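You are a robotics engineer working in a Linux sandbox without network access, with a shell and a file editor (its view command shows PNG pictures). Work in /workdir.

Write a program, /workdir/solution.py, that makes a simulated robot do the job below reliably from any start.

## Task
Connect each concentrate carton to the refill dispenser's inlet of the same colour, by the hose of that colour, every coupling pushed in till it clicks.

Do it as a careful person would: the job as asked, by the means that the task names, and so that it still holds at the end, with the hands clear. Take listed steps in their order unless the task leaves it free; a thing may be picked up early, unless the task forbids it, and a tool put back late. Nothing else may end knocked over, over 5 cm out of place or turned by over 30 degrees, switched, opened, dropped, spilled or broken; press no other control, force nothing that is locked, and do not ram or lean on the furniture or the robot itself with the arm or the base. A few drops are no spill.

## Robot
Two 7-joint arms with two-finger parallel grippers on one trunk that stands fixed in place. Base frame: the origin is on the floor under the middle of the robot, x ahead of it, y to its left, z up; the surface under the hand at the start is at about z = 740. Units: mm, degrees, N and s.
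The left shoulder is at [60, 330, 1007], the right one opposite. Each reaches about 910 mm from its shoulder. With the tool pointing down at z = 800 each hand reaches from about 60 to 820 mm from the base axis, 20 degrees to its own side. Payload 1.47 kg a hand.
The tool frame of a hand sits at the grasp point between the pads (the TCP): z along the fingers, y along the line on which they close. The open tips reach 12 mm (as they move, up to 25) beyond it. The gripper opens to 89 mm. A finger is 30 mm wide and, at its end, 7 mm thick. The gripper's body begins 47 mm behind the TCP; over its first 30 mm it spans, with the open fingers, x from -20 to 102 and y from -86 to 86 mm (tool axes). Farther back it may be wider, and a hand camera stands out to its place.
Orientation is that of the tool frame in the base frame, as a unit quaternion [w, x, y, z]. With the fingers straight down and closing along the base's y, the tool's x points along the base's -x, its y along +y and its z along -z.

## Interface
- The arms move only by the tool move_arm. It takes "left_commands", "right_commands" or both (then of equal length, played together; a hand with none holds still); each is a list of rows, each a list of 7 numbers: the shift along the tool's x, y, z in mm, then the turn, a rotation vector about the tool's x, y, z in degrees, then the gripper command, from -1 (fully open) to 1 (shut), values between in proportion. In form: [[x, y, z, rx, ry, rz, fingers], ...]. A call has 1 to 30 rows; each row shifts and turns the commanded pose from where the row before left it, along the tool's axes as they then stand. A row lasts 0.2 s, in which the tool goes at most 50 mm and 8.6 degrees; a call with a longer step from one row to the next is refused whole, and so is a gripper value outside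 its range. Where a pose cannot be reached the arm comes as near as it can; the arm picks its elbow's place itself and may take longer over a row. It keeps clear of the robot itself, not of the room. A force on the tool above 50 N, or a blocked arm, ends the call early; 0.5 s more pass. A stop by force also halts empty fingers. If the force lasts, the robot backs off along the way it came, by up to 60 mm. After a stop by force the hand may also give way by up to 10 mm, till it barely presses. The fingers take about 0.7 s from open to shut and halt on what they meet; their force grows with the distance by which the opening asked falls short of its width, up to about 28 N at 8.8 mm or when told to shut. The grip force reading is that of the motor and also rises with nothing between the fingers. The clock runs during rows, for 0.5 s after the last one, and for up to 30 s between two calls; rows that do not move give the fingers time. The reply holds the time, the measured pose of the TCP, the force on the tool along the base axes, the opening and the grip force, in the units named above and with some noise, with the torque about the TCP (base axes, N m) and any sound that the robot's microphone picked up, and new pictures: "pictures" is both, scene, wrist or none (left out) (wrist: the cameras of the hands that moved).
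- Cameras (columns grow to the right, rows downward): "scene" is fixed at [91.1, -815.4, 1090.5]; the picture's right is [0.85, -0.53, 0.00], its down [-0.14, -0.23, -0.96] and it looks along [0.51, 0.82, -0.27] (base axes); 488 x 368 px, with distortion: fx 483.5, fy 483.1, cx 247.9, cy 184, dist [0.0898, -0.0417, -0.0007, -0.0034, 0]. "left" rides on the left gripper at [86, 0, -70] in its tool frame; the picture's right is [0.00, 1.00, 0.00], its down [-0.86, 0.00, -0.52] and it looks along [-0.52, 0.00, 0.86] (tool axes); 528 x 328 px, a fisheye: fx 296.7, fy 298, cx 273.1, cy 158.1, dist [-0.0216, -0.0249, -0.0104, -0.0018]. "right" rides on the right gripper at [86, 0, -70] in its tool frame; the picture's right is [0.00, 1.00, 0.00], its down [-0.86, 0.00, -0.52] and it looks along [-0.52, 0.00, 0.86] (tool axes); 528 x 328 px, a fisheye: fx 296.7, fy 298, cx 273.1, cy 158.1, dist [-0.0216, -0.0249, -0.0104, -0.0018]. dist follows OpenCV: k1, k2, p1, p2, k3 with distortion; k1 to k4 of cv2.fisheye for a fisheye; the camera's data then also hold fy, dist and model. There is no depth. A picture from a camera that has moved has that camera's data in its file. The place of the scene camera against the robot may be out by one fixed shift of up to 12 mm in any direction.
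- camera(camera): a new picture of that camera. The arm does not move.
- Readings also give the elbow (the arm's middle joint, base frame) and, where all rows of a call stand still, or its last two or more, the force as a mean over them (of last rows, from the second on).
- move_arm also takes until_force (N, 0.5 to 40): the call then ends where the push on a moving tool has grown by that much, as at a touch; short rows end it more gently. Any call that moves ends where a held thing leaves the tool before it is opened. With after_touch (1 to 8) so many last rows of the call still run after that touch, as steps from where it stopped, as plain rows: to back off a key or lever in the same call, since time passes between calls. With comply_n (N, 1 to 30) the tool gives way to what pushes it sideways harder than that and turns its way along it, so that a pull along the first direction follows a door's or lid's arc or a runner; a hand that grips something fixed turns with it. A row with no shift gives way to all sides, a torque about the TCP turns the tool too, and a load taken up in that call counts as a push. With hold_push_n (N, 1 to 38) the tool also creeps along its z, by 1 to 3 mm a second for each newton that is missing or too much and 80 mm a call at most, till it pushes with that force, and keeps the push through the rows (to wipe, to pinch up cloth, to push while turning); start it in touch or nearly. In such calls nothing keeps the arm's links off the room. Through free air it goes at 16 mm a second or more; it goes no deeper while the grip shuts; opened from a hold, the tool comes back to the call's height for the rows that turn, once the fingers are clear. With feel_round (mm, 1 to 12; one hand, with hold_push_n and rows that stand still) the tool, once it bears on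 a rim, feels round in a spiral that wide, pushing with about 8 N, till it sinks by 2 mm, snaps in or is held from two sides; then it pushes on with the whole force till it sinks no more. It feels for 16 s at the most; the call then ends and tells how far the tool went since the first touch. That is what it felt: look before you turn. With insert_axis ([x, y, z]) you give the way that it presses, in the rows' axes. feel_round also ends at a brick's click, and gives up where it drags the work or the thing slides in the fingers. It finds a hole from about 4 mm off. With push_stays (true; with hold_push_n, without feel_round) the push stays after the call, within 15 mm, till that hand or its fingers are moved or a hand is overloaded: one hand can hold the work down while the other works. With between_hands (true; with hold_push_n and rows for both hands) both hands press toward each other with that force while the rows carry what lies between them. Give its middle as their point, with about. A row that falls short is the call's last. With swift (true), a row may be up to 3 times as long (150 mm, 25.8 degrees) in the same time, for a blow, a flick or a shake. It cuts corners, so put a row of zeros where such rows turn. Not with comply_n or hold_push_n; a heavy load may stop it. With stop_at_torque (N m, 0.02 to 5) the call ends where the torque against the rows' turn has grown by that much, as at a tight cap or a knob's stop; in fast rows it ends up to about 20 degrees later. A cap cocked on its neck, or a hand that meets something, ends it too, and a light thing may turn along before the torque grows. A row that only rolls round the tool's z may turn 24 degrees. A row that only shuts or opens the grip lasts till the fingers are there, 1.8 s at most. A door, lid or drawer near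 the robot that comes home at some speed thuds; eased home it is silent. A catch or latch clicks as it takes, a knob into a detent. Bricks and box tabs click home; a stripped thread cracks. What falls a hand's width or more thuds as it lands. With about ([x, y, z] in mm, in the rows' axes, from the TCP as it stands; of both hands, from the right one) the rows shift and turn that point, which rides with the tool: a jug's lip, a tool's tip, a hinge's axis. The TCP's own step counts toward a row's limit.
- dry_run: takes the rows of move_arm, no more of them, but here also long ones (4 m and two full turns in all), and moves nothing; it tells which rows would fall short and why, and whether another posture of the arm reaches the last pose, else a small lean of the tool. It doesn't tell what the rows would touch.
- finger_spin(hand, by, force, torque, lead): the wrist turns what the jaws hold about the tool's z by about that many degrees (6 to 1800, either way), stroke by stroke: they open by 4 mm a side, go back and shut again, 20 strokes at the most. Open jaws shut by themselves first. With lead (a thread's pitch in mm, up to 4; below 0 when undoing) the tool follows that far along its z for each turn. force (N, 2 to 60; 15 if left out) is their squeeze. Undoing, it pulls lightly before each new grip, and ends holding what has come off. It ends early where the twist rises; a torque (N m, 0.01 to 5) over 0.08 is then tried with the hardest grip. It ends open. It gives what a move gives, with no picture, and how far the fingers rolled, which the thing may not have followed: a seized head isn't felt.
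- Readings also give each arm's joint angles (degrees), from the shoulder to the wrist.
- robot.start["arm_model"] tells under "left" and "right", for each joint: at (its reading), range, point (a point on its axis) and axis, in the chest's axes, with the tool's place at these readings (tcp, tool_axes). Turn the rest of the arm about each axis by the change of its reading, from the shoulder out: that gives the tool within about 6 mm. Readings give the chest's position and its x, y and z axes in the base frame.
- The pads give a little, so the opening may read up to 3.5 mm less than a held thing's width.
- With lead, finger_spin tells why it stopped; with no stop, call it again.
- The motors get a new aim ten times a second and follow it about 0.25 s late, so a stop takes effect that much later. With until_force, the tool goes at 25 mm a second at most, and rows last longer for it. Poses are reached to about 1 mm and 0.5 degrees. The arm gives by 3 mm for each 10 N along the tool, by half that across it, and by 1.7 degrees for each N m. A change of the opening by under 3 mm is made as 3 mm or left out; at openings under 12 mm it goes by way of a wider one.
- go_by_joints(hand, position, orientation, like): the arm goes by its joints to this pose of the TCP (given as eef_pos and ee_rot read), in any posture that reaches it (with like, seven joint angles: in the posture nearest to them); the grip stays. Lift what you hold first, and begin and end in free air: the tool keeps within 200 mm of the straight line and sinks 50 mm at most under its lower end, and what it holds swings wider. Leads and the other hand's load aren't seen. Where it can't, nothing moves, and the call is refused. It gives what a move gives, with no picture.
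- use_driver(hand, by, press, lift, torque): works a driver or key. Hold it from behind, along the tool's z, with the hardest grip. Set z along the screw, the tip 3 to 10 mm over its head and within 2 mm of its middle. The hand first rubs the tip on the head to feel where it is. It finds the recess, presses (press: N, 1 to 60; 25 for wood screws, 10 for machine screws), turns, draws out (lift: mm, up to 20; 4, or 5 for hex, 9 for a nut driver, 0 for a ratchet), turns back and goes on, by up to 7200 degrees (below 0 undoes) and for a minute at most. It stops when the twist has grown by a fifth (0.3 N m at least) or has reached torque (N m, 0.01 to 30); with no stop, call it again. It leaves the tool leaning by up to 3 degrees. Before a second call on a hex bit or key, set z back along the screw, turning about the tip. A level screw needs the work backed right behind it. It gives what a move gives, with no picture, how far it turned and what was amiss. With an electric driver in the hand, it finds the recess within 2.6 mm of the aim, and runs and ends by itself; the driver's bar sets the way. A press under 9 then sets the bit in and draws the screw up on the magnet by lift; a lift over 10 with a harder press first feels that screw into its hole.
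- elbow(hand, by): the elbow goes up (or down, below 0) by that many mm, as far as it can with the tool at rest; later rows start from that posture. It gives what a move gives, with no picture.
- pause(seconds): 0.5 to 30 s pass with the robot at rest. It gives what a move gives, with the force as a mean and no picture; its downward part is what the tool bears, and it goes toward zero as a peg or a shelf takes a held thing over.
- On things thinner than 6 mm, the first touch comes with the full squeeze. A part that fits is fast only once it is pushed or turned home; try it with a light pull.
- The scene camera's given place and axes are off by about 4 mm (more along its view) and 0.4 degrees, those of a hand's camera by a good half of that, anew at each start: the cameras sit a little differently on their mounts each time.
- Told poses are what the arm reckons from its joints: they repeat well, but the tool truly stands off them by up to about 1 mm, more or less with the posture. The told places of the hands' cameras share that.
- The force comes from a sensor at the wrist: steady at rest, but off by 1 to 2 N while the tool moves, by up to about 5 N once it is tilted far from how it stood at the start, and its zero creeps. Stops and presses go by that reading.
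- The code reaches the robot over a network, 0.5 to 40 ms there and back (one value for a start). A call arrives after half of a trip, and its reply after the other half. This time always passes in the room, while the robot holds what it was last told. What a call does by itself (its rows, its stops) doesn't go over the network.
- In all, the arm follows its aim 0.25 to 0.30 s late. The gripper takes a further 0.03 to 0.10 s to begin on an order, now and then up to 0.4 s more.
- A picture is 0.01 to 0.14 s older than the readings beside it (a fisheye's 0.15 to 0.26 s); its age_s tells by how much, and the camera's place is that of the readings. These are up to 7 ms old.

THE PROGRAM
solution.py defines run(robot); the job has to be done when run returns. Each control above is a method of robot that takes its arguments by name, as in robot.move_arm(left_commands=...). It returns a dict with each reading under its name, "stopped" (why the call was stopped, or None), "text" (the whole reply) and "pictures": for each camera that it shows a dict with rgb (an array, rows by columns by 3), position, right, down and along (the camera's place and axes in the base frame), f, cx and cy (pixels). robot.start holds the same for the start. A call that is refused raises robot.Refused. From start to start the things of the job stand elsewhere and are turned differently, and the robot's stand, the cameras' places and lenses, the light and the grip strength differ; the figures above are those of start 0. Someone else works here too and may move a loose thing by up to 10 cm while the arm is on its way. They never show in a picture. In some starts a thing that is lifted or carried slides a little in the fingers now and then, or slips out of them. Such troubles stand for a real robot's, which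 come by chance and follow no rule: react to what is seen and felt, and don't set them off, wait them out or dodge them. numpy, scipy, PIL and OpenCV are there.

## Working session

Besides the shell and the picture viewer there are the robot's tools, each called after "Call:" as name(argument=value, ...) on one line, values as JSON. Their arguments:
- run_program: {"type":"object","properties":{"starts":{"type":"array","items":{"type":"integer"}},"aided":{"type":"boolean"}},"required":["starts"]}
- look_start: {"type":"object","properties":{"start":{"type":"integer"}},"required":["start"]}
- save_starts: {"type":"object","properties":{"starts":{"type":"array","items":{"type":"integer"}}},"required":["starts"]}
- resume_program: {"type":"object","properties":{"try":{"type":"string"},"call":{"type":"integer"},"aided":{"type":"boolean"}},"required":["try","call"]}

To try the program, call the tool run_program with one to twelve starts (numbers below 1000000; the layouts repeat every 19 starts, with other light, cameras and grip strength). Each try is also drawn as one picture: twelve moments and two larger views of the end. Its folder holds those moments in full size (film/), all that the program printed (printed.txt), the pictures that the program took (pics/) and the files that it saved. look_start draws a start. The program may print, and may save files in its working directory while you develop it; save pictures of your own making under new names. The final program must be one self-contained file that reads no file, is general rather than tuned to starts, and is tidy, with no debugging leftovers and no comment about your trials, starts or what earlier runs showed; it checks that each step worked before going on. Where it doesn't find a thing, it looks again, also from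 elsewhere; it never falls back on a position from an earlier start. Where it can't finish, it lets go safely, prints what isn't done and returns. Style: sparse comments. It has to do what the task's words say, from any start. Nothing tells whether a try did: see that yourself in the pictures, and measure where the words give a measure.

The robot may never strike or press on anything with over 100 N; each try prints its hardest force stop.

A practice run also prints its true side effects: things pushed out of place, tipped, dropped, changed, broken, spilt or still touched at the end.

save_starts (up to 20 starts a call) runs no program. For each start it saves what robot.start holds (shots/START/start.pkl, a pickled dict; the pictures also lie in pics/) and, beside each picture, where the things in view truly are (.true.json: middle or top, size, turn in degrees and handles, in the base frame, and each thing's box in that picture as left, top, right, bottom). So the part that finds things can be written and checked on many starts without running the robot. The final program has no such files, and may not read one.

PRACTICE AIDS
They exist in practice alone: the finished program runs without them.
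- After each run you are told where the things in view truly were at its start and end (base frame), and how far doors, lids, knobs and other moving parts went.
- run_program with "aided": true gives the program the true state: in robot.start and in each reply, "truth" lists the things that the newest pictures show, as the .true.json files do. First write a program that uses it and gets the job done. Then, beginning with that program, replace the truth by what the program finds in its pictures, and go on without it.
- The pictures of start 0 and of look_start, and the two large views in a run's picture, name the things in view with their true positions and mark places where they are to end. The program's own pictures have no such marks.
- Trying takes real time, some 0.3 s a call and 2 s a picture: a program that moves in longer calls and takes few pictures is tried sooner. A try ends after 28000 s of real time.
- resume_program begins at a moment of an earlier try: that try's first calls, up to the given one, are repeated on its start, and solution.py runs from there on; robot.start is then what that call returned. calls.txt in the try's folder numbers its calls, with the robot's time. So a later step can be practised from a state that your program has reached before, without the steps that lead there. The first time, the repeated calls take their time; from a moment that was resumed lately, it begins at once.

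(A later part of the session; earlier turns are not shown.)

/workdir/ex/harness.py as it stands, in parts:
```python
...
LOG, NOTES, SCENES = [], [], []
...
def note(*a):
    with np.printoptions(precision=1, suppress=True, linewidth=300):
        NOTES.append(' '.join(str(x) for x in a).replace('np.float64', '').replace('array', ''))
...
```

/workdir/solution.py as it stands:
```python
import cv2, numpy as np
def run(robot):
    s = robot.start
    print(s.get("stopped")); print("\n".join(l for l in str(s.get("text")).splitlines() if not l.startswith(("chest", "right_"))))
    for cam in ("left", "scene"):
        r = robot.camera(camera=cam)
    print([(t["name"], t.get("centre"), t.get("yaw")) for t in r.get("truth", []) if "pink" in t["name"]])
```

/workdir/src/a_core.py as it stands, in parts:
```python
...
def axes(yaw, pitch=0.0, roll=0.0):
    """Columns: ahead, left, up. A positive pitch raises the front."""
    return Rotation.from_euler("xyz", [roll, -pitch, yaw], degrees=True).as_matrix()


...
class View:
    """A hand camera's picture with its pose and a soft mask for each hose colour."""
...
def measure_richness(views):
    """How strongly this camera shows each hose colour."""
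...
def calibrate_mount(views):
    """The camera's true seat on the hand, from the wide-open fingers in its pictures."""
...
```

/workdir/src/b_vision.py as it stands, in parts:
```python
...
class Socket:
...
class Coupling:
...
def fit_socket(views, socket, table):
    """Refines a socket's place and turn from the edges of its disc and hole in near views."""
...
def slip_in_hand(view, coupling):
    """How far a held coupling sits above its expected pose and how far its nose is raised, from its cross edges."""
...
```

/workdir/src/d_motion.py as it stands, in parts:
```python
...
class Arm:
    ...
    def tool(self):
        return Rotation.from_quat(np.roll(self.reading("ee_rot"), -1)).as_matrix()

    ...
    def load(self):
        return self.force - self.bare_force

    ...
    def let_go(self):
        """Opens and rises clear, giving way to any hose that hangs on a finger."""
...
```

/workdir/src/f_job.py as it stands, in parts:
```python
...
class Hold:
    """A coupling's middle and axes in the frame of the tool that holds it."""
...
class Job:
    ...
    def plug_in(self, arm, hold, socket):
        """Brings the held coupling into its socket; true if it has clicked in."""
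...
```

View /workdir/v/a.png

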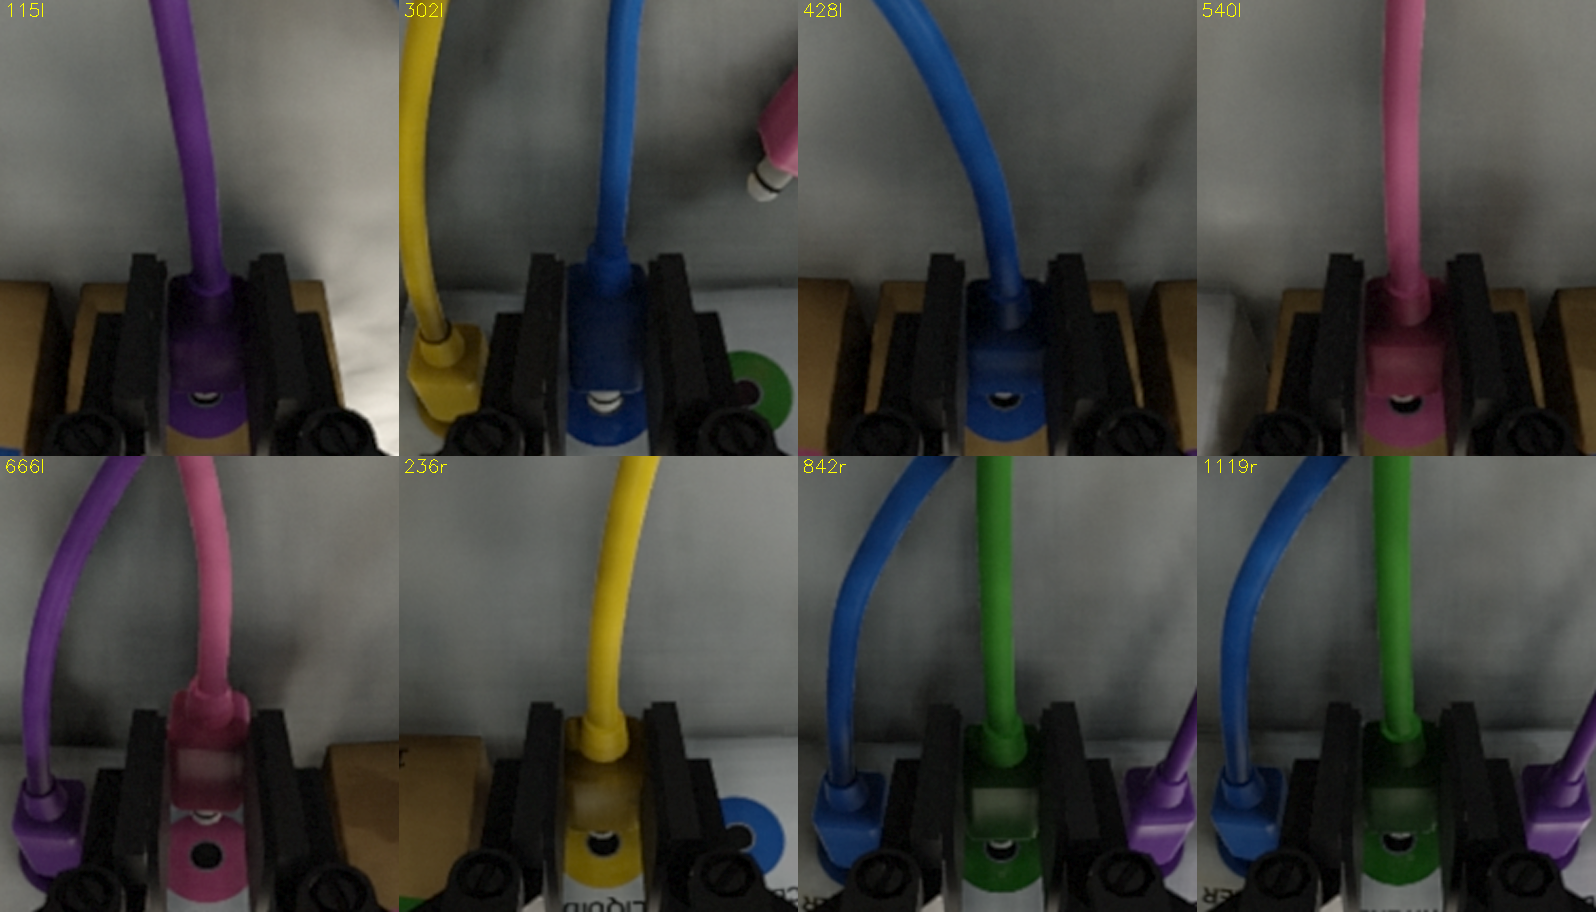

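```bash
cd /workdir && cat > t40.py <<'EOF'
import pickle,json,sys
exec(''.join(open(f'/workdir/src/{n}.py').read() for n in ('a_core','b_vision','c_plan','d_motion','e_scene','f_job')))
np.set_printoptions(precision=2,suppress=True,linewidth=200)
def q2R(q): return Rotation.from_quat([*q[1:],q[0]]).as_matrix()
S=pickle.load(open('runs/029_start193/log.pkl','rb'))[0][2]
REL={}
for h in('left','right'):
    p=S['pictures'][h];T=q2R(S[h+'_ee_rot']);C=np.array([p['right'],p['down'],p['along']])
    REL[h]=((np.array(p['position'])-S[h+'_eef_pos'])@T,C@T)
def view(n,h,width=88.7,mount=np.zeros(6),rich=np.ones(5),run='028_start193'):
    j=json.load(open(f'runs/{run}/pics/{n:03d}_{h}.json'));j['rgb']=cv2.imread(f'runs/{run}/pics/{n:03d}_{h}.png')[...,::-1]
    C=np.array([j['right'],j['down'],j['along']]);u,_,vt=np.linalg.svd(C.T@REL[h][1]);T=u@vt
    return View(j,np.array(j['position'])-T@REL[h][0],T,width,mount,rich)
CAL={}
for h,ns in(('right',(3,5,6)),('left',(9,10,11))):
    V=[view(n,h) for n in ns];CAL[h]=calibrate_mount(V),measure_richness(V);print(h,CAL[h])
OUT={}
for name,h,ns,nh,col,y in(('pink','left',(645,646,647),666,'pink',75),('green','right',(821,822,823),842,'green',-5),('blue','left',(278,279,280),302,'blue',-45),('blue2','left',(409,410,411),428,'blue',245),('green2','right',(1098,1099,1100),1119,'green',-5)):
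    s=fit_socket([view(n,h,88.7,*CAL[h]) for n in ns],Socket(col,np.array([550.,y,780])),740.);s.yaw=s.yaw if abs(s.yaw)>2.5 else 0.
    v=view(nh,h,18,*CAL[h]);hold=Hold((s.centre-34*s.inward-v.tcp)@v.tool,v.tool.T@axes(s.yaw))
    held=Coupling(col,v.tcp+v.tool@hold.centre,s.yaw)
    print(name,s.centre,s.yaw,'hold-usual',hold.centre-USUAL_HOLD.centre,'tilt',np.degrees(np.arcsin(v.tool[0,2])).round(1),'slip',slip_in_hand(v,held))
    OUT[name]=dict(h=h,col=col,centre=s.centre.tolist(),yaw=float(s.yaw),mount=CAL[h][0].tolist(),rich=CAL[h][1].tolist())
json.dump(OUT,open('cache/c193.json','w'))
EOF
ls runs/028_start193/pics | head -22 | grep png | tr '\n' ' '; python3 t40.py
```

```text
000_left.png 000_right.png 000_scene.png 003_right.png 005_right.png 006_right.png 009_left.png 010_left.png 012_left.png 014_left.png 014_right.png right (array([-2.59, -1.38, -3.48, -0.01,  0.02,  0.14]), array([1.35, 1.3 , 1.32, 1.18, 1.26], dtype=float32))Traceback (most recent call last):
  File "/workdir/t40.py", line 16, in <module>
    V=[view(n,h) for n in ns];CAL[h]=calibrate_mount(V),measure_richness(V);print(h,CAL[h])
       ~~~~^^^^^
  File "/workdir/t40.py", line 11, in view
    j=json.load(open(f'runs/{run}/pics/{n:03d}_{h}.json'));j['rgb']=cv2.imread(f'runs/{run}/pics/{n:03d}_{h}.png')[...,::-1]
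                ~~~~^^^^^^^^^^^^^^^^^^^^^^^^^^^^^^^^^^^^^
FileNotFoundError: [Errno 2] No such file or directory: 'runs/028_start193/pics/011_left.json'
```

```bash
cd /workdir && sed -i 's/(9,10,11)/(9,10,12)/' t40.py && python3 t40.py
```

```text
right (array([-2.59, -1.38, -3.48, -0.01,  0.02,  0.14]), array([1.35, 1.3 , 1.32, 1.18, 1.26], dtype=float32))
left (array([-1.85, -2.61,  0.88, -0.01,  0.02,  0.24]), array([1.29, 1.17, 1.26, 1.17, 1.28], dtype=float32))
pink [549.38  74.4  781.03] 0.0 hold-usual [-0.25  0.21  0.36] tilt 12.0 slip [ 1.75 -6.  ]
green [550.07  -5.97 778.83] 0.0 hold-usual [-0.49 -0.32  0.26] tilt 11.8 slip [ 0.5 -5. ]
blue [549.37 -46.81 781.01] 0.0 hold-usual [ 0.12 -0.06  0.01] tilt 12.4 slip [-1.5  7. ]
blue2 [548.67 243.4  780.13] 0.0 hold-usual [-0.59  0.1   0.9 ] tilt 14.9 slip [ 2.25 -3.  ]
green2 [550.14  -6.14 778.77] 0.0 hold-usual [-0.62 -0.85  0.79] tilt 15.8 slip [0.25 0.  ]
```

```bash
cd /workdir && cat > bt.sh <<'EOF'
cd /workdir && cat src/[a-z]_*.py ex/harness.py > solution.py && cat >> solution.py <<EOT

CASE = $(python3 -c "import json;print(json.load(open('cache/c193.json'))['$1'])")
def _run(robot):
    job = Job(robot); arm = [a for a in job.rig.arms if a.name == CASE['h']][0]
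    arm.mount, arm.richness, arm.opening = np.array(CASE['mount']), np.array(CASE['rich']), 0.0
    socket = Socket(CASE['col'], np.array(CASE['centre']), CASE['yaw']); job.scene.sockets = [socket]
    hold = Hold((socket.centre - 34 * socket.inward - arm.position) @ arm.tool, arm.tool.T @ axes(socket.yaw))
    def truth(tag):
        r = robot.camera(camera=arm.name)
        for t in r.get('truth', []):
            if t['name'] == CASE['col'] + ' hose coupling' and np.linalg.norm(np.array(t['centre']) - arm.position) < 50:
                note('   TRUE', tag, len(LOG), t['centre'], 'in hand', (np.array(t['centre']) - arm.position) @ arm.tool @ USUAL_HOLD.frame - USUAL_HOLD.centre @ USUAL_HOLD.frame, 'tcp', arm.position)
    press = job.press_home
    def spy(*a, **k):
        truth('before'); d = press(*a, **k); truth('after'); return d
    job.press_home = spy
    truth('start')
    print(job.plug_in(arm, hold, socket))
    arm.let_go()
EOT
python3 -c "import solution"
EOF
sh bt.sh pink
```

```text
(no output)
```

Call:
resume_program(try="028_start193", call=610, aided=true)

```text
start 193: the program ran to its end; ended at 1128 s after 32 calls; force stops 0; side effects: none; picture: runs/033_start193/film.png
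truly, at the start (base frame, mm): purple hose middle [273.0, 68.0, 744.0]; purple hose coupling middle [403.0, 124.0, 749.0], turned -83.0 degrees; purple hose coupling middle [413.0, 45.0, 749.0], turned -83.0 degrees; blue hose middle [316.0, 304.0, 744.0]; blue hose coupling middle [436.0, 379.0, 749.0], turned -75.0 degrees; blue hose coupling middle [457.0, 301.0, 749.0], turned -75.0 degrees; pink hose middle [356.0, 57.0, 745.0]; pink hose coupling middle [494.0, 97.0, 749.0], turned -96.0 degrees; pink hose coupling middle [486.0, 17.0, 749.0], turned -96.0 degrees; green hose middle [329.0, -209.0, 744.0]; green hose coupling middle [441.0, -288.0, 749.0], turned -109.0 degrees; green hose coupling middle [475.0, -215.0, 749.0], turned -106.0 degrees; yellow hose middle [354.0, -78.0, 744.0]; yellow hose coupling middle [493.0, -115.0, 749.0], turned -89.0 degrees; yellow hose coupling middle [486.0, -35.0, 749.0], turned -88.0 degrees; whitener carton middle [632.0, -165.0, 790.0], turned -90.0 degrees
truly, at the end (base frame, mm): purple hose middle [424.0, 185.0, 759.0]; purple hose coupling middle [539.0, 335.0, 780.0], turned -89.0 degrees; purple hose coupling middle [539.0, 36.0, 780.0], turned -91.0 degrees; blue hose middle [420.0, 101.0, 765.0]; blue hose coupling middle [539.0, 244.0, 780.0], turned -88.0 degrees; blue hose coupling middle [539.0, -44.0, 780.0], turned -92.0 degrees; pink hose middle [407.0, 113.0, 759.0]; pink hose coupling middle [539.0, 155.0, 780.0], turned -90.0 degrees; pink hose coupling middle [539.0, 75.0, 780.0], turned -90.0 degrees; green hose middle [329.0, -209.0, 744.0]; green hose coupling middle [441.0, -288.0, 749.0], turned -109.0 degrees; green hose coupling middle [475.0, -215.0, 749.0], turned -106.0 degrees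; yellow hose middle [383.0, -101.0, 752.0]; yellow hose coupling middle [484.0, -189.0, 749.0], turned -108.0 degrees; yellow hose coupling middle [539.0, -85.0, 780.0], turned -90.0 degrees; refill dispenser middle [633.0, -5.0, 875.0], turned -90.0 degrees
True
```

```bash
cd /workdir && cat runs/033_start193/notes.txt | cut -c1-200 && ls runs/033_start193/pics && sed -n 604,616p runs/028_start193/calls.txt | tr '\n' ';' && python3 - <<'EOF'
import cv2,numpy as np,glob
ims=[]
for f in ['/workdir/runs/028_start193/pics/666_left.png']+sorted(glob.glob('/workdir/runs/033_start193/pics/*left.png'))[:4]:
    im=cv2.imread(f)
    im=cv2.resize(im[110:300,200:350],None,fx=2.1,fy=2.1,interpolation=cv2.INTER_CUBIC)
    im=(255*(im/255.)**.75).astype(np.uint8);ims.append(im)
cv2.imwrite('/workdir/v/a.png',np.hstack(ims))
EOF
```

```text
   TRUE start 2 [518.0, 76.0, 781.0] in hand [ 2.1  1.2 -0.9] tcp [503.9  74.7 802.5]
   in hand [ 0.7 -0.4  0.7] 1.75 -3.0
   TRUE before 4 [518.0, 76.0, 781.0] in hand [ 2.1  1.2 -0.9] tcp [503.9  74.7 802.5]
   heard snap push 23 touch 5.0 depth 15.1 [-25.3   1.5   4.3]
   TRUE after 30 [539.0, 76.0, 780.0] in hand [ 1.1  1.6 -0.1] tcp [525.8  74.5 800.6]
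cpu 0 calls 33
668_left.json
668_left.png
669_left.json
669_left.png
670_left.json
670_left.png
696_left.json
696_left.png
604 1082.0 s move_arm;605 1085.3 s move_arm;606 1087.8 s move_arm;607 1088.8 s move_arm;608 1089.9 s move_arm;609 1091.0 s move_arm;610 1092.1 s move_arm;611 1092.1 s camera;612 1093.6 s move_arm;613 1094.5 s move_arm;614 1096.8 s move_arm;615 1097.5 s move_arm;616 1098.8 s move_arm;
```

View /workdir/v/a.png

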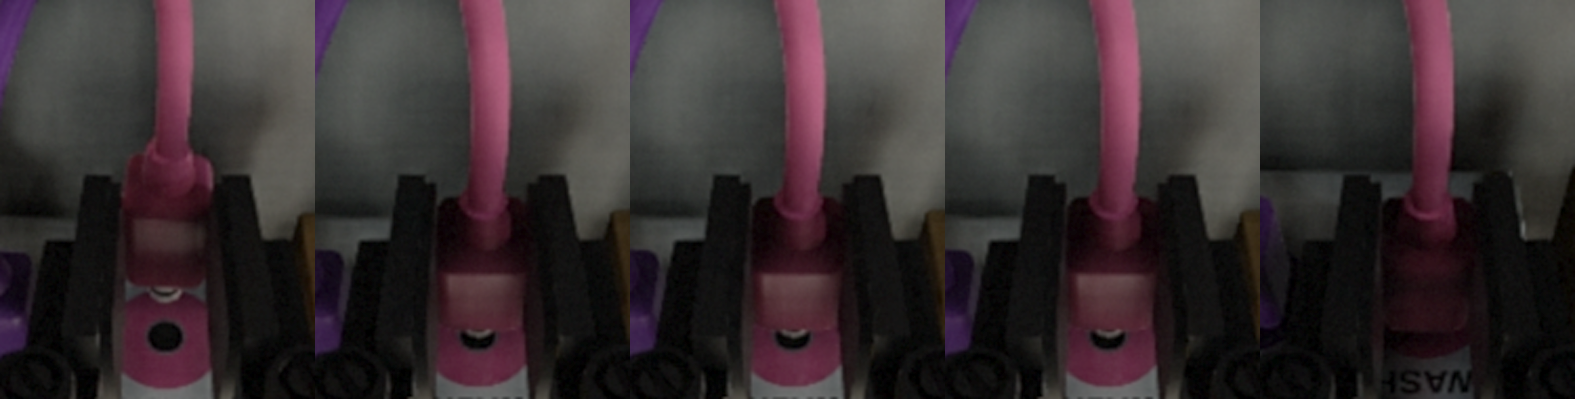

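```bash
cd /workdir && cat > solution.py <<'EOF'
import cv2, numpy as np
def run(robot):
    s = robot.start
    print(s.get("stopped")); print("\n".join(l for l in str(s.get("text")).splitlines() if not l.startswith(("chest", "left_"))))
    for cam in ("right", "scene"):
        r = robot.camera(camera=cam)
    print([(t["name"], t.get("centre"), t.get("yaw")) for t in r.get("truth", []) if "green" in t["name"]])
EOF
```

```text
(no output)
```

Call:
resume_program(try="028_start193", call=801, aided=true)

```text
start 193: the program ran to its end; ended at 1357 s after 2 calls; force stops 1, the hardest at 128 N; side effects: green hose b is still touched; picture: runs/034_start193/film.png
truly, at the start (base frame, mm): purple hose middle [273.0, 68.0, 744.0]; purple hose coupling middle [403.0, 124.0, 749.0], turned -83.0 degrees; purple hose coupling middle [413.0, 45.0, 749.0], turned -83.0 degrees; blue hose middle [316.0, 304.0, 744.0]; blue hose coupling middle [436.0, 379.0, 749.0], turned -75.0 degrees; blue hose coupling middle [457.0, 301.0, 749.0], turned -75.0 degrees; pink hose middle [356.0, 57.0, 745.0]; pink hose coupling middle [494.0, 97.0, 749.0], turned -96.0 degrees; pink hose coupling middle [486.0, 17.0, 749.0], turned -96.0 degrees; green hose middle [329.0, -209.0, 744.0]; green hose coupling middle [441.0, -288.0, 749.0], turned -109.0 degrees; green hose coupling middle [475.0, -215.0, 749.0], turned -106.0 degrees; yellow hose middle [354.0, -78.0, 744.0]; yellow hose coupling middle [493.0, -115.0, 749.0], turned -89.0 degrees; yellow hose coupling middle [486.0, -35.0, 749.0], turned -88.0 degrees; whitener carton middle [632.0, -165.0, 790.0], turned -90.0 degrees
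truly, at the end (base frame, mm): purple hose middle [424.0, 185.0, 758.0]; purple hose coupling middle [539.0, 335.0, 780.0], turned -89.0 degrees; purple hose coupling middle [539.0, 36.0, 780.0], turned -91.0 degrees; blue hose middle [421.0, 101.0, 763.0]; blue hose coupling middle [539.0, 244.0, 780.0], turned -88.0 degrees; blue hose coupling middle [539.0, -44.0, 780.0], turned -92.0 degrees; pink hose middle [400.0, 110.0, 756.0]; pink hose coupling middle [539.0, 155.0, 780.0], turned -90.0 degrees; pink hose coupling middle [527.0, 70.0, 753.0], turned -97.0 degrees; green hose middle [370.0, -92.0, 752.0]; green hose coupling middle [444.0, -267.0, 749.0], turned -142.0 degrees; green hose coupling middle [523.0, -4.0, 778.0], turned -90.0 degrees; yellow hose middle [389.0, -100.0, 751.0]; yellow hose coupling middle [496.0, -190.0, 749.0], turned -111.0 degrees; yellow hose coupling middle [539.0, -84.0, 780.0], turned -90.0 degrees; refill dispenser middle [633.0, -5.0, 875.0], turned -90.0 degrees
None
time: 1356.8
right_eef_pos: [506.8, -5.4, 796.3]
right_ee_rot: [0.155, -0.002, 0.988, 0.004]
right_ft_force: [0.2, -0.5, -0.2]
right_wrist_torque: [0.07, 0.0, 0.05]
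right_width: 18.0
right_grasp_force: 28.1
right_joint angles: [76.9, 29.3, -38.2, 122.7, 15.6, 20.9, -149.7]
right_elbow: [131.9, -163.0, 1241.9]
right joints allow a turn about the tool's z of: [360.0, -70.0]
stops so far: 1, the hardest at 128 N
[('green hose', [370.0, -92.0, 752.0], None), ('green hose coupling', [444.0, -267.0, 749.0], -142.0), ('green hose coupling', [523.0, -4.0, 778.0], -90.0)]
```

Call:
resume_program(try="028_start193", call=796, aided=true)

```text
start 193: the program ran to its end; ended at 1352 s after 2 calls; force stops 1, the hardest at 128 N; side effects: green hose b is still touched; picture: runs/035_start193/film.png
truly, at the start (base frame, mm): purple hose middle [273.0, 68.0, 744.0]; purple hose coupling middle [403.0, 124.0, 749.0], turned -83.0 degrees; purple hose coupling middle [413.0, 45.0, 749.0], turned -83.0 degrees; blue hose middle [316.0, 304.0, 744.0]; blue hose coupling middle [436.0, 379.0, 749.0], turned -75.0 degrees; blue hose coupling middle [457.0, 301.0, 749.0], turned -75.0 degrees; pink hose middle [356.0, 57.0, 745.0]; pink hose coupling middle [494.0, 97.0, 749.0], turned -96.0 degrees; pink hose coupling middle [486.0, 17.0, 749.0], turned -96.0 degrees; green hose middle [329.0, -209.0, 744.0]; green hose coupling middle [441.0, -288.0, 749.0], turned -109.0 degrees; green hose coupling middle [475.0, -215.0, 749.0], turned -106.0 degrees; yellow hose middle [354.0, -78.0, 744.0]; yellow hose coupling middle [493.0, -115.0, 749.0], turned -89.0 degrees; yellow hose coupling middle [486.0, -35.0, 749.0], turned -88.0 degrees; whitener carton middle [632.0, -165.0, 790.0], turned -90.0 degrees
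truly, at the end (base frame, mm): purple hose middle [424.0, 185.0, 758.0]; purple hose coupling middle [539.0, 335.0, 780.0], turned -89.0 degrees; purple hose coupling middle [539.0, 36.0, 780.0], turned -91.0 degrees; blue hose middle [421.0, 101.0, 763.0]; blue hose coupling middle [539.0, 244.0, 780.0], turned -88.0 degrees; blue hose coupling middle [539.0, -44.0, 780.0], turned -92.0 degrees; pink hose middle [400.0, 110.0, 756.0]; pink hose coupling middle [539.0, 155.0, 780.0], turned -90.0 degrees; pink hose coupling middle [527.0, 70.0, 753.0], turned -97.0 degrees; green hose middle [374.0, -93.0, 752.0]; green hose coupling middle [444.0, -267.0, 749.0], turned -142.0 degrees; green hose coupling middle [530.0, -5.0, 778.0], turned -90.0 degrees; yellow hose middle [389.0, -100.0, 751.0]; yellow hose coupling middle [496.0, -190.0, 749.0], turned -111.0 degrees; yellow hose coupling middle [539.0, -84.0, 780.0], turned -90.0 degrees; refill dispenser middle [633.0, -5.0, 875.0], turned -90.0 degrees
None
time: 1352.0
right_eef_pos: [514.0, -5.7, 796.4]
right_ee_rot: [0.15, -0.002, 0.989, 0.001]
right_ft_force: [-13.0, -3.1, 4.5]
right_mean force: [-12.5, -2.99, 3.98]
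right_wrist_torque: [-0.06, 0.04, -0.1]
right_width: 18.0
right_grasp_force: 28.0
right_joint angles: [75.5, 30.2, -37.6, 120.9, 16.3, 22.2, -150.8]
right_elbow: [137.1, -161.1, 1238.7]
right joints allow a turn about the tool's z of: [360.0, -70.0]
stops so far: 1, the hardest at 128 N
[('green hose', [374.0, -93.0, 752.0], None), ('green hose coupling', [444.0, -267.0, 749.0], -142.0), ('green hose coupling', [530.0, -5.0, 778.0], -90.0)]
```

```bash
cd /workdir; for n in 723 730 734 750 760 784 796 800 801 802 870; do sed -n ${n}p runs/028_start193/calls.txt; done; ls runs/034_start193; head -3 runs/034_start193/calls.txt; wc -l runs/034_start193/calls.txt
```

```text
723 1227.7 s move_arm
730 1236.2 s move_arm
734 1241.3 s move_arm
750 1259.3 s move_arm
760 1284.4 s move_arm
784 1336.9 s camera
796 1350.1 s move_arm
800 1353.8 s move_arm
801 1355.7 s move_arm
802 1356.6 s move_arm
870 1430.2 s move_arm
calls.txt
film
film.png
pics
printed.txt
solution.py
1 1.9 s move_arm
2 3.7 s move_arm
3 6.0 s move_arm
803 runs/034_start193/calls.txt
```

```bash
cd /workdir && python3 - <<'EOF'
import numpy as np
def T(r): return np.array([float(l.split()[1]) for l in open(f'/workdir/runs/{r}/calls.txt')])
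a,b=T('028_start193'),T('034_start193');n=801
da,db=np.diff(a[:n]),np.diff(b[:n])
for i in np.flatnonzero(np.abs(da-db)>0.15): print(i+2,round(da[i],1),round(db[i],1))
EOF
```

```text
723 1.0 3.1
730 1.7 1.0
753 1.5 1.7
754 0.9 1.1
755 3.1 2.5
766 1.7 2.0
774 1.3 1.5
776 2.7 2.9
785 1.0 1.2
801 1.9 1.1
```

```bash
cd /workdir && cat > t41.py <<'EOF'
import pickle,glob,numpy as np,sys
np.set_printoptions(precision=1,suppress=True,linewidth=200)
S=pickle.load(open('runs/029_start193/log.pkl','rb'))[0][2]
for h in('left','right'):
    m=S['arm_model'][h]; js=m['joints'] if isinstance(m,dict) and 'joints' in m else m
    print(h,[j['range'] for j in js] if isinstance(js,list) else {k:(v.get('range') if isinstance(v,dict) else None) for k,v in js.items()})
out=[]
for f in sorted(glob.glob('runs/02[0-9]*/log.pkl')):
    L=pickle.load(open(f,'rb'));st=L[0][2]
    for i,(n,k,r) in enumerate(L):
        if 'left_eef_pos' not in r: continue
        if n=='move_arm':
            for h in('left','right'):
                if h+'_commands' in k:
                    rows=np.array(k[h+'_commands']);dj=np.array(r[h+'_joint angles'])-st[h+'_joint angles']
                    out.append((f[5:-8],i,h,len(rows),np.linalg.norm(rows[:,:3].sum(0)),np.abs(rows[:,3:6]).sum(),r['time']-st['time'],np.array(st[h+'_joint angles']),dj,np.array(r[h+'_eef_pos']),np.array(r[h+'_ft_force']),'until_force' in k or 'hold_push_n' in k,np.linalg.norm(np.array(r[h+'_elbow'])-st[h+'_elbow']),r['stopped']))
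        st=r
pickle.dump(out,open('cache/moves.pkl','wb'));print(len(out))
small=[o for o in out if o[4]<4 and o[5]<3 and not o[11] and o[3]<=4 and o[9][2]<830]
print(len(small),'small; max dj percentiles',np.percentile([np.abs(o[8]).max() for o in small],[50,90,99,99.9,100]))
for o in sorted(small,key=lambda o:-np.abs(o[8]).max())[:25]: print(o[0],o[1],o[2],'%.1fmm %.1fs'%(o[4],o[6]),o[7],o[8],o[9],o[10],'%.0f'%o[12])
EOF
python3 t41.py
```

```text
left {'at': None, 'range': None, 'point': None, 'axis': None, 'slides': None, 'tcp': None, 'tool_axes': None}
right {'at': None, 'range': None, 'point': None, 'axis': None, 'slides': None, 'tcp': None, 'tool_axes': None}
32861
12763 small; max dj percentiles [0.4 0.9 2.3 4.2 8.5]
026_start134 310 right 0.5mm 1.2s [  22.3    7.6  -16.8  144.6    2.5   16.2 -176.4] [-8.5 -0.3  8.   0.2 -1.2 -0.2  0. ] [ 503. -295.  800.] [0.1 1.3 0.2] 7
026_start134 412 left 0.9mm 1.1s [  48.8    7.4  -37.5  154.5    7.4    8.1 -170. ] [-5.9 -0.1  5.1 -0.1 -2.8 -0.2  2. ] [451.5 275.5 769.9] [ 0.  -0.2  0. ] 4
023_start100 982 left 2.6mm 1.2s [  48.3    8.3  -35.1  147.8    5.4    8.7 -171.1] [-5.  -0.1  4.4 -0.6 -2.6  0.2  1.8] [502.8 245.5 802.3] [ 0.  -0.9 -0.2] 4
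025_start127 26 left 1.0mm 1.2s [  67.    11.   -33.3  150.1   14.4    9.4 -176.5] [-5.  -1.1  4.3  0.5 -2.9 -0.2  2. ] [419.8 125.9 770.1] [-0.2  0.1 -0.1] 8
023_start100 259 right 1.0mm 1.2s [  34.4   10.7  -24.5  140.5    5.8   18.4 -174.6] [-4.8 -0.3  4.5  0.1 -2.3 -0.4  1.4] [ 517.2 -262.8  801.6] [-39.9   1.5   3.3] 4
027_start155 781 left 1.8mm 1.2s [  31.8   11.2  -20.1  142.7    1.1   10.  -168.5] [-3.9 -0.2  3.5  0.  -4.6 -0.3  3.6] [525.1 244.7 800.5] [-13.3  -0.1   5.6] 4
022_start96 455 left 0.0mm 1.3s [  43.4    5.4  -33.3  159.2    6.6    1.1 -176.2] [-4.4 -0.3  3.9  0.1 -1.7 -0.2  1.1] [440.3 281.5 769.8] [-0.6 -0.3  0.3] 3
020_start78 543 left 2.5mm 1.2s [  38.9   19.8  -22.6  127.8    9.1   22.6 -169.9] [-4.3 -0.1  4.  -1.1 -2.6  1.2  1.8] [565.8 195.  802.2] [-1.1  0.5  0.9] 7
020_start81 590 left 2.6mm 1.1s [  46.3   11.4  -33.4  141.3    9.5   17.6 -174.7] [-4.3  0.   3.9 -1.  -0.7  1.1  0.2] [513.7 245.2 800.4] [ 0.5 -0.2  0.5] 5
022_start96 583 left 1.1mm 1.2s [  36.9   12.1  -24.8  138.9    7.3   18.8 -173.7] [-4.3  0.2  4.  -0.7 -2.1  0.   1.5] [525.5 244.9 800.8] [-20.2  -0.8   0.8] 4
027_start167 604 right 2.5mm 1.1s [  55.    10.3  -42.4  145.3   10.2   11.5 -171.9] [-4.3 -0.4  3.7 -0.3 -3.   0.2  2.2] [ 511.  -256.   805.4] [-7.1  0.5  2.9] 5
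020_start77 1267 right 0.7mm 1.1s [  50.7   10.   -42.3  144.6   12.5   16.6 -176.4] [-4.2 -0.7  3.8  0.  -2.8  0.   1.9] [ 501.5 -287.   799.7] [-0.4  1.  -0.1] 6
020_start77 1289 right 1.7mm 1.2s [  34.2   11.2  -27.1  142.5    7.7   16.3 -173.2] [-4.2 -0.3  3.9 -0.1 -2.4  0.   1.5] [ 510.5 -289.7  792.2] [-17.7   1.3   5.1] 5
027_start155 573 right 1.6mm 1.2s [  37.5   12.2  -26.5  139.1    8.3   19.1 -175.9] [-4.2 -0.5  4.   0.6 -2.6 -1.5  1.9] [ 521.2 -255.   799.6] [-25.5   0.6   5.8] 5
025_start126 52 left 1.3mm 1.2s [  42.6   14.1  -13.3  142.7    4.    11.8 -170.3] [-2.1  0.2  1.8 -0.5 -4.2  0.5  4. ] [461.7 117.6 770. ] [ 0.4 -0.1  0.3] 4
020_start79 108 left 0.9mm 1.2s [  58.9    4.   -62.5  160.2    8.7    6.3 -175.5] [-4.2  0.1  4.1  0.1  0.5 -0.4 -1. ] [421.9 375.3 769.1] [-0.4  0.2  0.2] 1
020_start79 251 left 0.8mm 1.2s [  51.3   10.5  -37.9  143.    11.6   17.5 -176.5] [-4.2 -0.4  3.8 -0.1 -2.6 -0.1  2.4] [502.6 245.4 800.1] [-0.7  1.   0.6] 4
027_start167 600 right 2.5mm 1.3s [  64.1    9.9  -50.6  147.1   13.    11.  -173.7] [-4.2 -0.1  3.6 -0.6 -1.9  0.1  1.4] [ 503.8 -255.4  805.7] [ 0.1  1.  -0.4] 4
020_start77 366 left 1.3mm 1.1s [  37.6   12.1  -25.5  139.1    7.1   18.5 -173.4] [-4.1 -0.3  3.9 -0.1 -2.3  0.2  1.5] [521.1 244.9 801.3] [-25.2   0.4   6.3] 5
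023_start100 987 left 1.6mm 1.2s [  41.4    9.7  -28.7  145.     5.1   10.5 -171.4] [-4.1 -0.2  3.6  0.1 -2.7 -0.3  2. ] [511.1 246.2 800.9] [-6.  -0.4  1. ] 4
023_start100 1003 left 1.1mm 1.2s [  29.2   10.8  -17.6  143.5   -2.4    9.8 -165.8] [-4.1 -0.2  3.6 -0.2 -3.1  0.4  2.3] [519.6 244.1 798.5] [-30.6  -3.    2.9] 4
027_start167 602 right 2.5mm 1.2s [  59.3   10.2  -46.3  146.1   11.7   11.2 -172.9] [-4.1 -0.1  3.6 -0.8 -1.8  0.9  1.2] [ 508.5 -256.2  805.4] [-0.5  0.6 -0.3] 4
020_start77 1274 right 1.6mm 1.1s [  41.4   10.3  -33.9  142.7    9.4   17.9 -174.6] [-4.  -0.2  3.8  0.5 -2.  -1.3  1.4] [ 507.9 -288.   797.1] [-13.4   1.5   2.4] 3
020_start78 406 right 2.5mm 1.2s [   1.4   15.8    1.4  132.1   -3.3   20.2 -174.7] [-4.   0.4  3.8 -0.9 -1.8  1.1  1.1] [ 564.4 -305.3  800.5] [-4.9  0.8  2.1] 7
023_start100 291 right 1.3mm 1.2s [  30.6   15.3  -19.   141.6    5.9   12.2 -168.2] [-4.  -0.4  3.4 -0.1 -3.1  0.7  2.2] [ 511.2 -256.   770.2] [-2.   0.4 -0.6] 6
```

```bash
cd /workdir && python3 - <<'EOF'
import pickle
S=pickle.load(open('runs/029_start193/log.pkl','rb'))[0][2]
for h in('left','right'): print(h,S['arm_model'][h]['range'])
EOF
cat > solution.py <<'EOF'
import cv2, numpy as np
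def show(s):
    print(s.get("stopped")); print("; ".join(l for l in str(s.get("text")).splitlines() if not l.startswith(("chest", "right_"))))
def run(robot):
    show(robot.start)
    for cam in ("left", "scene"):
        r = robot.camera(camera=cam)
    print([(t["name"], t.get("centre"), t.get("yaw")) for t in r.get("truth", []) if "pink" in t["name"]])
EOF
```

```text
left [[-175.0, 175.0], [-116.0, 118.0], [-175.0, 175.0], [-3.0, 181.0], [-175.0, 175.0], [-95.0, 178.0], [-175.0, 175.0]]
right [[-175.0, 175.0], [-116.0, 118.0], [-175.0, 175.0], [-3.0, 181.0], [-175.0, 175.0], [-95.0, 178.0], [-175.0, 175.0]]
```

Call:
resume_program(try="028_start193", call=730, aided=true)

```text
start 193: the program ran to its end; ended at 1238 s after 2 calls; force stops 1, the hardest at 128 N; side effects: refill dispenser is still touched; picture: runs/036_start193/film.png
truly, at the start (base frame, mm): purple hose middle [273.0, 68.0, 744.0]; purple hose coupling middle [403.0, 124.0, 749.0], turned -83.0 degrees; purple hose coupling middle [413.0, 45.0, 749.0], turned -83.0 degrees; blue hose middle [316.0, 304.0, 744.0]; blue hose coupling middle [436.0, 379.0, 749.0], turned -75.0 degrees; blue hose coupling middle [457.0, 301.0, 749.0], turned -75.0 degrees; pink hose middle [356.0, 57.0, 745.0]; pink hose coupling middle [494.0, 97.0, 749.0], turned -96.0 degrees; pink hose coupling middle [486.0, 17.0, 749.0], turned -96.0 degrees; green hose middle [329.0, -209.0, 744.0]; green hose coupling middle [441.0, -288.0, 749.0], turned -109.0 degrees; green hose coupling middle [475.0, -215.0, 749.0], turned -106.0 degrees; yellow hose middle [354.0, -78.0, 744.0]; yellow hose coupling middle [493.0, -115.0, 749.0], turned -89.0 degrees; yellow hose coupling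 middle [486.0, -35.0, 749.0], turned -88.0 degrees; whitener carton middle [632.0, -165.0, 790.0], turned -90.0 degrees
truly, at the end (base frame, mm): purple hose middle [424.0, 185.0, 758.0]; purple hose coupling middle [539.0, 335.0, 780.0], turned -89.0 degrees; purple hose coupling middle [539.0, 36.0, 780.0], turned -92.0 degrees; blue hose middle [420.0, 101.0, 766.0]; blue hose coupling middle [539.0, 244.0, 780.0], turned -88.0 degrees; blue hose coupling middle [539.0, -44.0, 780.0], turned -92.0 degrees; pink hose middle [400.0, 110.0, 756.0]; pink hose coupling middle [539.0, 155.0, 780.0], turned -90.0 degrees; pink hose coupling middle [526.0, 70.0, 752.0], turned -96.0 degrees; green hose middle [329.0, -209.0, 744.0]; green hose coupling middle [441.0, -288.0, 749.0], turned -109.0 degrees; green hose coupling middle [475.0, -215.0, 749.0], turned -106.0 degrees; yellow hose middle [383.0, -101.0, 751.0]; yellow hose coupling middle [484.0, -189.0, 749.0], turned -108.0 degrees; yellow hose coupling middle [539.0, -84.0, 780.0], turned -90.0 degrees; refill dispenser middle [633.0, -5.0, 875.0], turned -90.0 degrees
stopped in row 1 (left hand): the force on the tool passed its limit at 128 N (the readings are from after the stop); the commanded pose is now the measured one
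time: 1237.6; left_eef_pos: [527.5, 67.3, 830.2]; left_ee_rot: [0.186, 0.004, 0.983, 0.01]; left_ft_force: [-5.3, -1.7, 3.3]; left_mean force: [-35.42, 1.19, -2.44]; left_wrist_torque: [0.31, 0.01, 0.16]; left_width: 21.2; left_grasp_force: 0.4; left_joint angles: [35.2, 15.6, -4.6, 127.9, -30.4, 21.2, -122.6]; left_elbow: [168.0, 259.0, 1274.9]; left joints allow a turn about the tool's z of: [60.0, -360.0]; stops so far: 1, the hardest at 128 N; stopped in row 1 (left hand): the force on the tool passed its limit at 128 N (the readings are from after the stop); the commanded pose is now the measured one
[('pink hose', [400.0, 110.0, 756.0], None), ('pink hose coupling', [539.0, 155.0, 780.0], -90.0), ('pink hose coupling', [526.0, 70.0, 752.0], -96.0)]
```

```bash
cd /workdir && cat > t42.py <<'EOF'
import pickle,glob,re,numpy as np,cv2
from scipy.spatial.transform import Rotation
np.set_printoptions(precision=1,suppress=True,linewidth=220)
def q2R(q): return Rotation.from_quat([*q[1:],q[0]]).as_matrix()
EP=[]
for f in sorted(glob.glob('runs/02[0-9]*/log.pkl')):
    L=pickle.load(open(f,'rb'));st=L[0][2];cur=None
    for i,(n,k,r) in enumerate(L):
        if 'left_eef_pos' in r: st=r
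        if n=='camera' and k['camera']!='scene' and 15<st[k['camera']+'_width']<21:
            h=k['camera'];cur=dict(run=f[5:-8],i=i,h=h,pic=r['pictures'][h],tcp=np.array(st[h+'_eef_pos']),tool=q2R(st[h+'_ee_rot']),steps=[]);EP.append(cur)
        elif cur and n=='move_arm':
            h=cur['h']
            if r[h+'_eef_pos'][2]>835: cur=None;continue
            cur['steps'].append((i,np.array(r[h+'_eef_pos']),q2R(r[h+'_ee_rot']),np.array(r.get(h+'_mean force',r[h+'_ft_force'])),r[h+'_width'],str(r.get('heard')),np.array(k[h+'_commands'])[:,:6].sum(0),r[h+'_grasp_force'],np.array(r[h+'_wrist_torque'])))
pickle.dump(EP,open('cache/episodes.pkl','wb'));print(len(EP))
EOF
python3 t42.py; cat > t43.py <<'EOF'
import pickle,numpy as np,sys
np.set_printoptions(precision=1,suppress=True,linewidth=220)
EP=pickle.load(open('cache/episodes.pkl','rb'))
for e in [e for e in EP if e['run']=='029_start193'][3:6]:
    print(e['run'],e['i'],e['h'])
    print(' '.join('%.1f/%.1f:%d,%d%s%s'%(*(s[1]-e['tcp'])[[0,2]],-s[3][0],s[3][2],'*' if 'snap' in s[5] else '','o' if s[4]>21 else '') for s in e['steps']))
EOF
python3 t43.py; grep -h "heard snap" runs/02[0-9]*/notes.txt | awk '{print $4}' | sort -n | uniq -c | awk '{printf "%s:%s ", $2,$1}'; echo; grep -h "heard snap" runs/02[0-9]*/notes.txt | awk '{printf "%d\n", $6+10.5}' | sort -n | uniq -c | awk '{printf "%s:%s ", $2-10,$1}'; echo; grep -c "no click" runs/02[0-9]*/notes.txt | grep -v ":0" | tr '\n' ' '
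```

```text
349
029_start193 354 left
0.5/2.9:0,-1 0.3/2.8:0,-1 10.0/2.2:0,-1 2.5/3.0:0,-1 0.5/2.2:0,-1 0.6/2.3:0,-1 1.3/3.1:0,-1 0.6/2.3:0,-1 1.7/3.1:0,-1 3.9/3.1:0,-1 6.3/2.9:0,-1 8.7/2.9:0,-1 10.7/2.7:1,-1 11.3/1.5:4,-1 13.6/-0.1:2,-4 14.2/-0.3:4,-5 14.4/-0.3:9,-1 14.8/-0.2:12,0 15.3/-0.1:16,2 15.7/0.0:18,3 15.6/-0.3:20,2 15.8/-0.2:23,4 17.3/-0.1:23,2 17.3/-0.1:27,5 17.3/-0.2:28,5 17.4/-0.1:29,4 17.4/-0.1:31,5 17.4/-0.1:31,4 17.5/-0.1:34,5 17.6/0.0:36,4 17.8/0.1:37,3 18.4/0.2:36,3 19.1/0.3:37,3 19.2/0.4:37,3 19.7/0.4:38,4 20.4/0.2:36,2 20.6/0.2:38,3 21.3/0.6:37,2 21.4/0.7:37,2 23.2/0.7:37,2 23.5/0.8:37,2 23.6/0.8:37,2 24.8/0.8:37,3 25.2/0.9:37,2 26.1/1.3:37,2 26.1/1.3:29,-7 26.0/1.7:18,-10 26.1/2.4:13,-10 26.2/2.6:10,-8 26.3/2.7:6,-8 26.3/2.4:5,-8 26.3/1.7:0,-1o 16.1/4.4:0,-1o 10.6/-0.9:0,-1o 10.6/-2.0:0,-1 10.6/-1.9:3,0 10.9/-1.9:8,3 11.0/-1.8:11,3 10.9/-2.0:14,4 10.9/-2.0:19,6 11.0/-1.9:21,6 11.1/-1.5:24,6 11.1/-1.9:27,7 11.2/-1.8:28,6 11.6/-1.7:29,6 11.6/-1.7:29,5 11.8/-2.1:31,5 11.9/-2.2:32,4 15.6/-1.8:28,2* 15.6/-1.8:13,-6 15.5/-1.9:8,-7 15.5/-1.9:6,-5 15.5/-1.9:3,-6 15.7/-1.6:5,-4 15.6/-1.7:3,-4 15.6/-1.7:0,-1o
029_start193 460 right
2.4/-0.1:0,0 5.8/-0.4:0,0 7.5/-0.3:0,0 10.0/-0.4:0,0 11.1/-0.1:3,1 11.8/0.0:6,2 12.3/0.0:8,3 12.5/0.0:9,3 15.2/-0.1:9,3 15.3/-0.1:10,2 15.6/-0.1:13,3 16.0/0.1:17,5 16.2/0.2:18,4 16.7/0.1:21,5 16.8/0.2:22,4 17.3/0.2:25,5 17.2/-0.2:27,5 17.3/-0.1:27,4 17.5/0.0:27,3 17.6/0.1:29,3 21.6/0.1:22,0* 21.6/0.1:26,2 21.6/0.0:16,-1 21.4/-0.1:10,-4 21.4/-0.2:7,-4 21.4/-0.1:7,-3 21.5/0.0:3,-5 21.7/0.3:4,-2 21.7/0.3:0,0o
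029_start193 540 right
2.3/-0.1:0,0 5.0/0.1:0,0 7.1/0.4:1,0 8.4/0.9:3,2 9.1/1.0:6,3 10.1/1.3:8,4 12.3/1.2:6,3 12.7/1.3:9,4 13.1/1.3:11,4 13.2/1.0:13,4 13.9/1.2:16,5 14.4/1.3:19,6 14.6/1.1:20,6 15.0/1.2:22,6 18.8/1.3:17,2* 18.8/1.4:20,4 18.9/1.4:23,4 18.9/1.4:26,5 18.7/1.2:13,-2 18.5/1.0:10,-2 18.4/0.9:7,-3 18.5/1.0:4,-4 18.8/1.5:3,-4 18.5/1.1:3,-3 18.5/1.1:0,0o
14:2 15:5 16:4 17:4 18:14 19:12 20:29 21:30 22:63 23:51 24:40 25:12 26:6 27:13 28:7 29:7 30:6 31:5 32:3 33:3 34:5 35:1 36:2 37:8 38:4 39:2 40:1 
-2:1 0:2 1:8 2:14 3:35 4:186 5:49 6:34 7:7 8:3 
runs/020_start76/notes.txt:2 runs/020_start77/notes.txt:9 runs/020_start81/notes.txt:3 runs/022_start80/notes.txt:2 runs/022_start90/notes.txt:3 runs/022_start92/notes.txt:4 runs/022_start96/notes.txt:2 runs/023_start100/notes.txt:11 runs/023_start95/notes.txt:11 runs/023_start97/notes.txt:17 runs/024_start120/notes.txt:3 runs/024_start122/notes.txt:1 runs/024_start125/notes.txt:1 runs/025_start126/notes.txt:3 runs/025_start127/notes.txt:6 runs/025_start131/notes.txt:5 runs/025_start132/notes.txt:4 runs/026_start131/notes.txt:2 runs/026_start137/notes.txt:5 runs/027_start155/notes.txt:2 runs/027_start156/notes.txt:4 runs/027_start169/notes.txt:1 
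```

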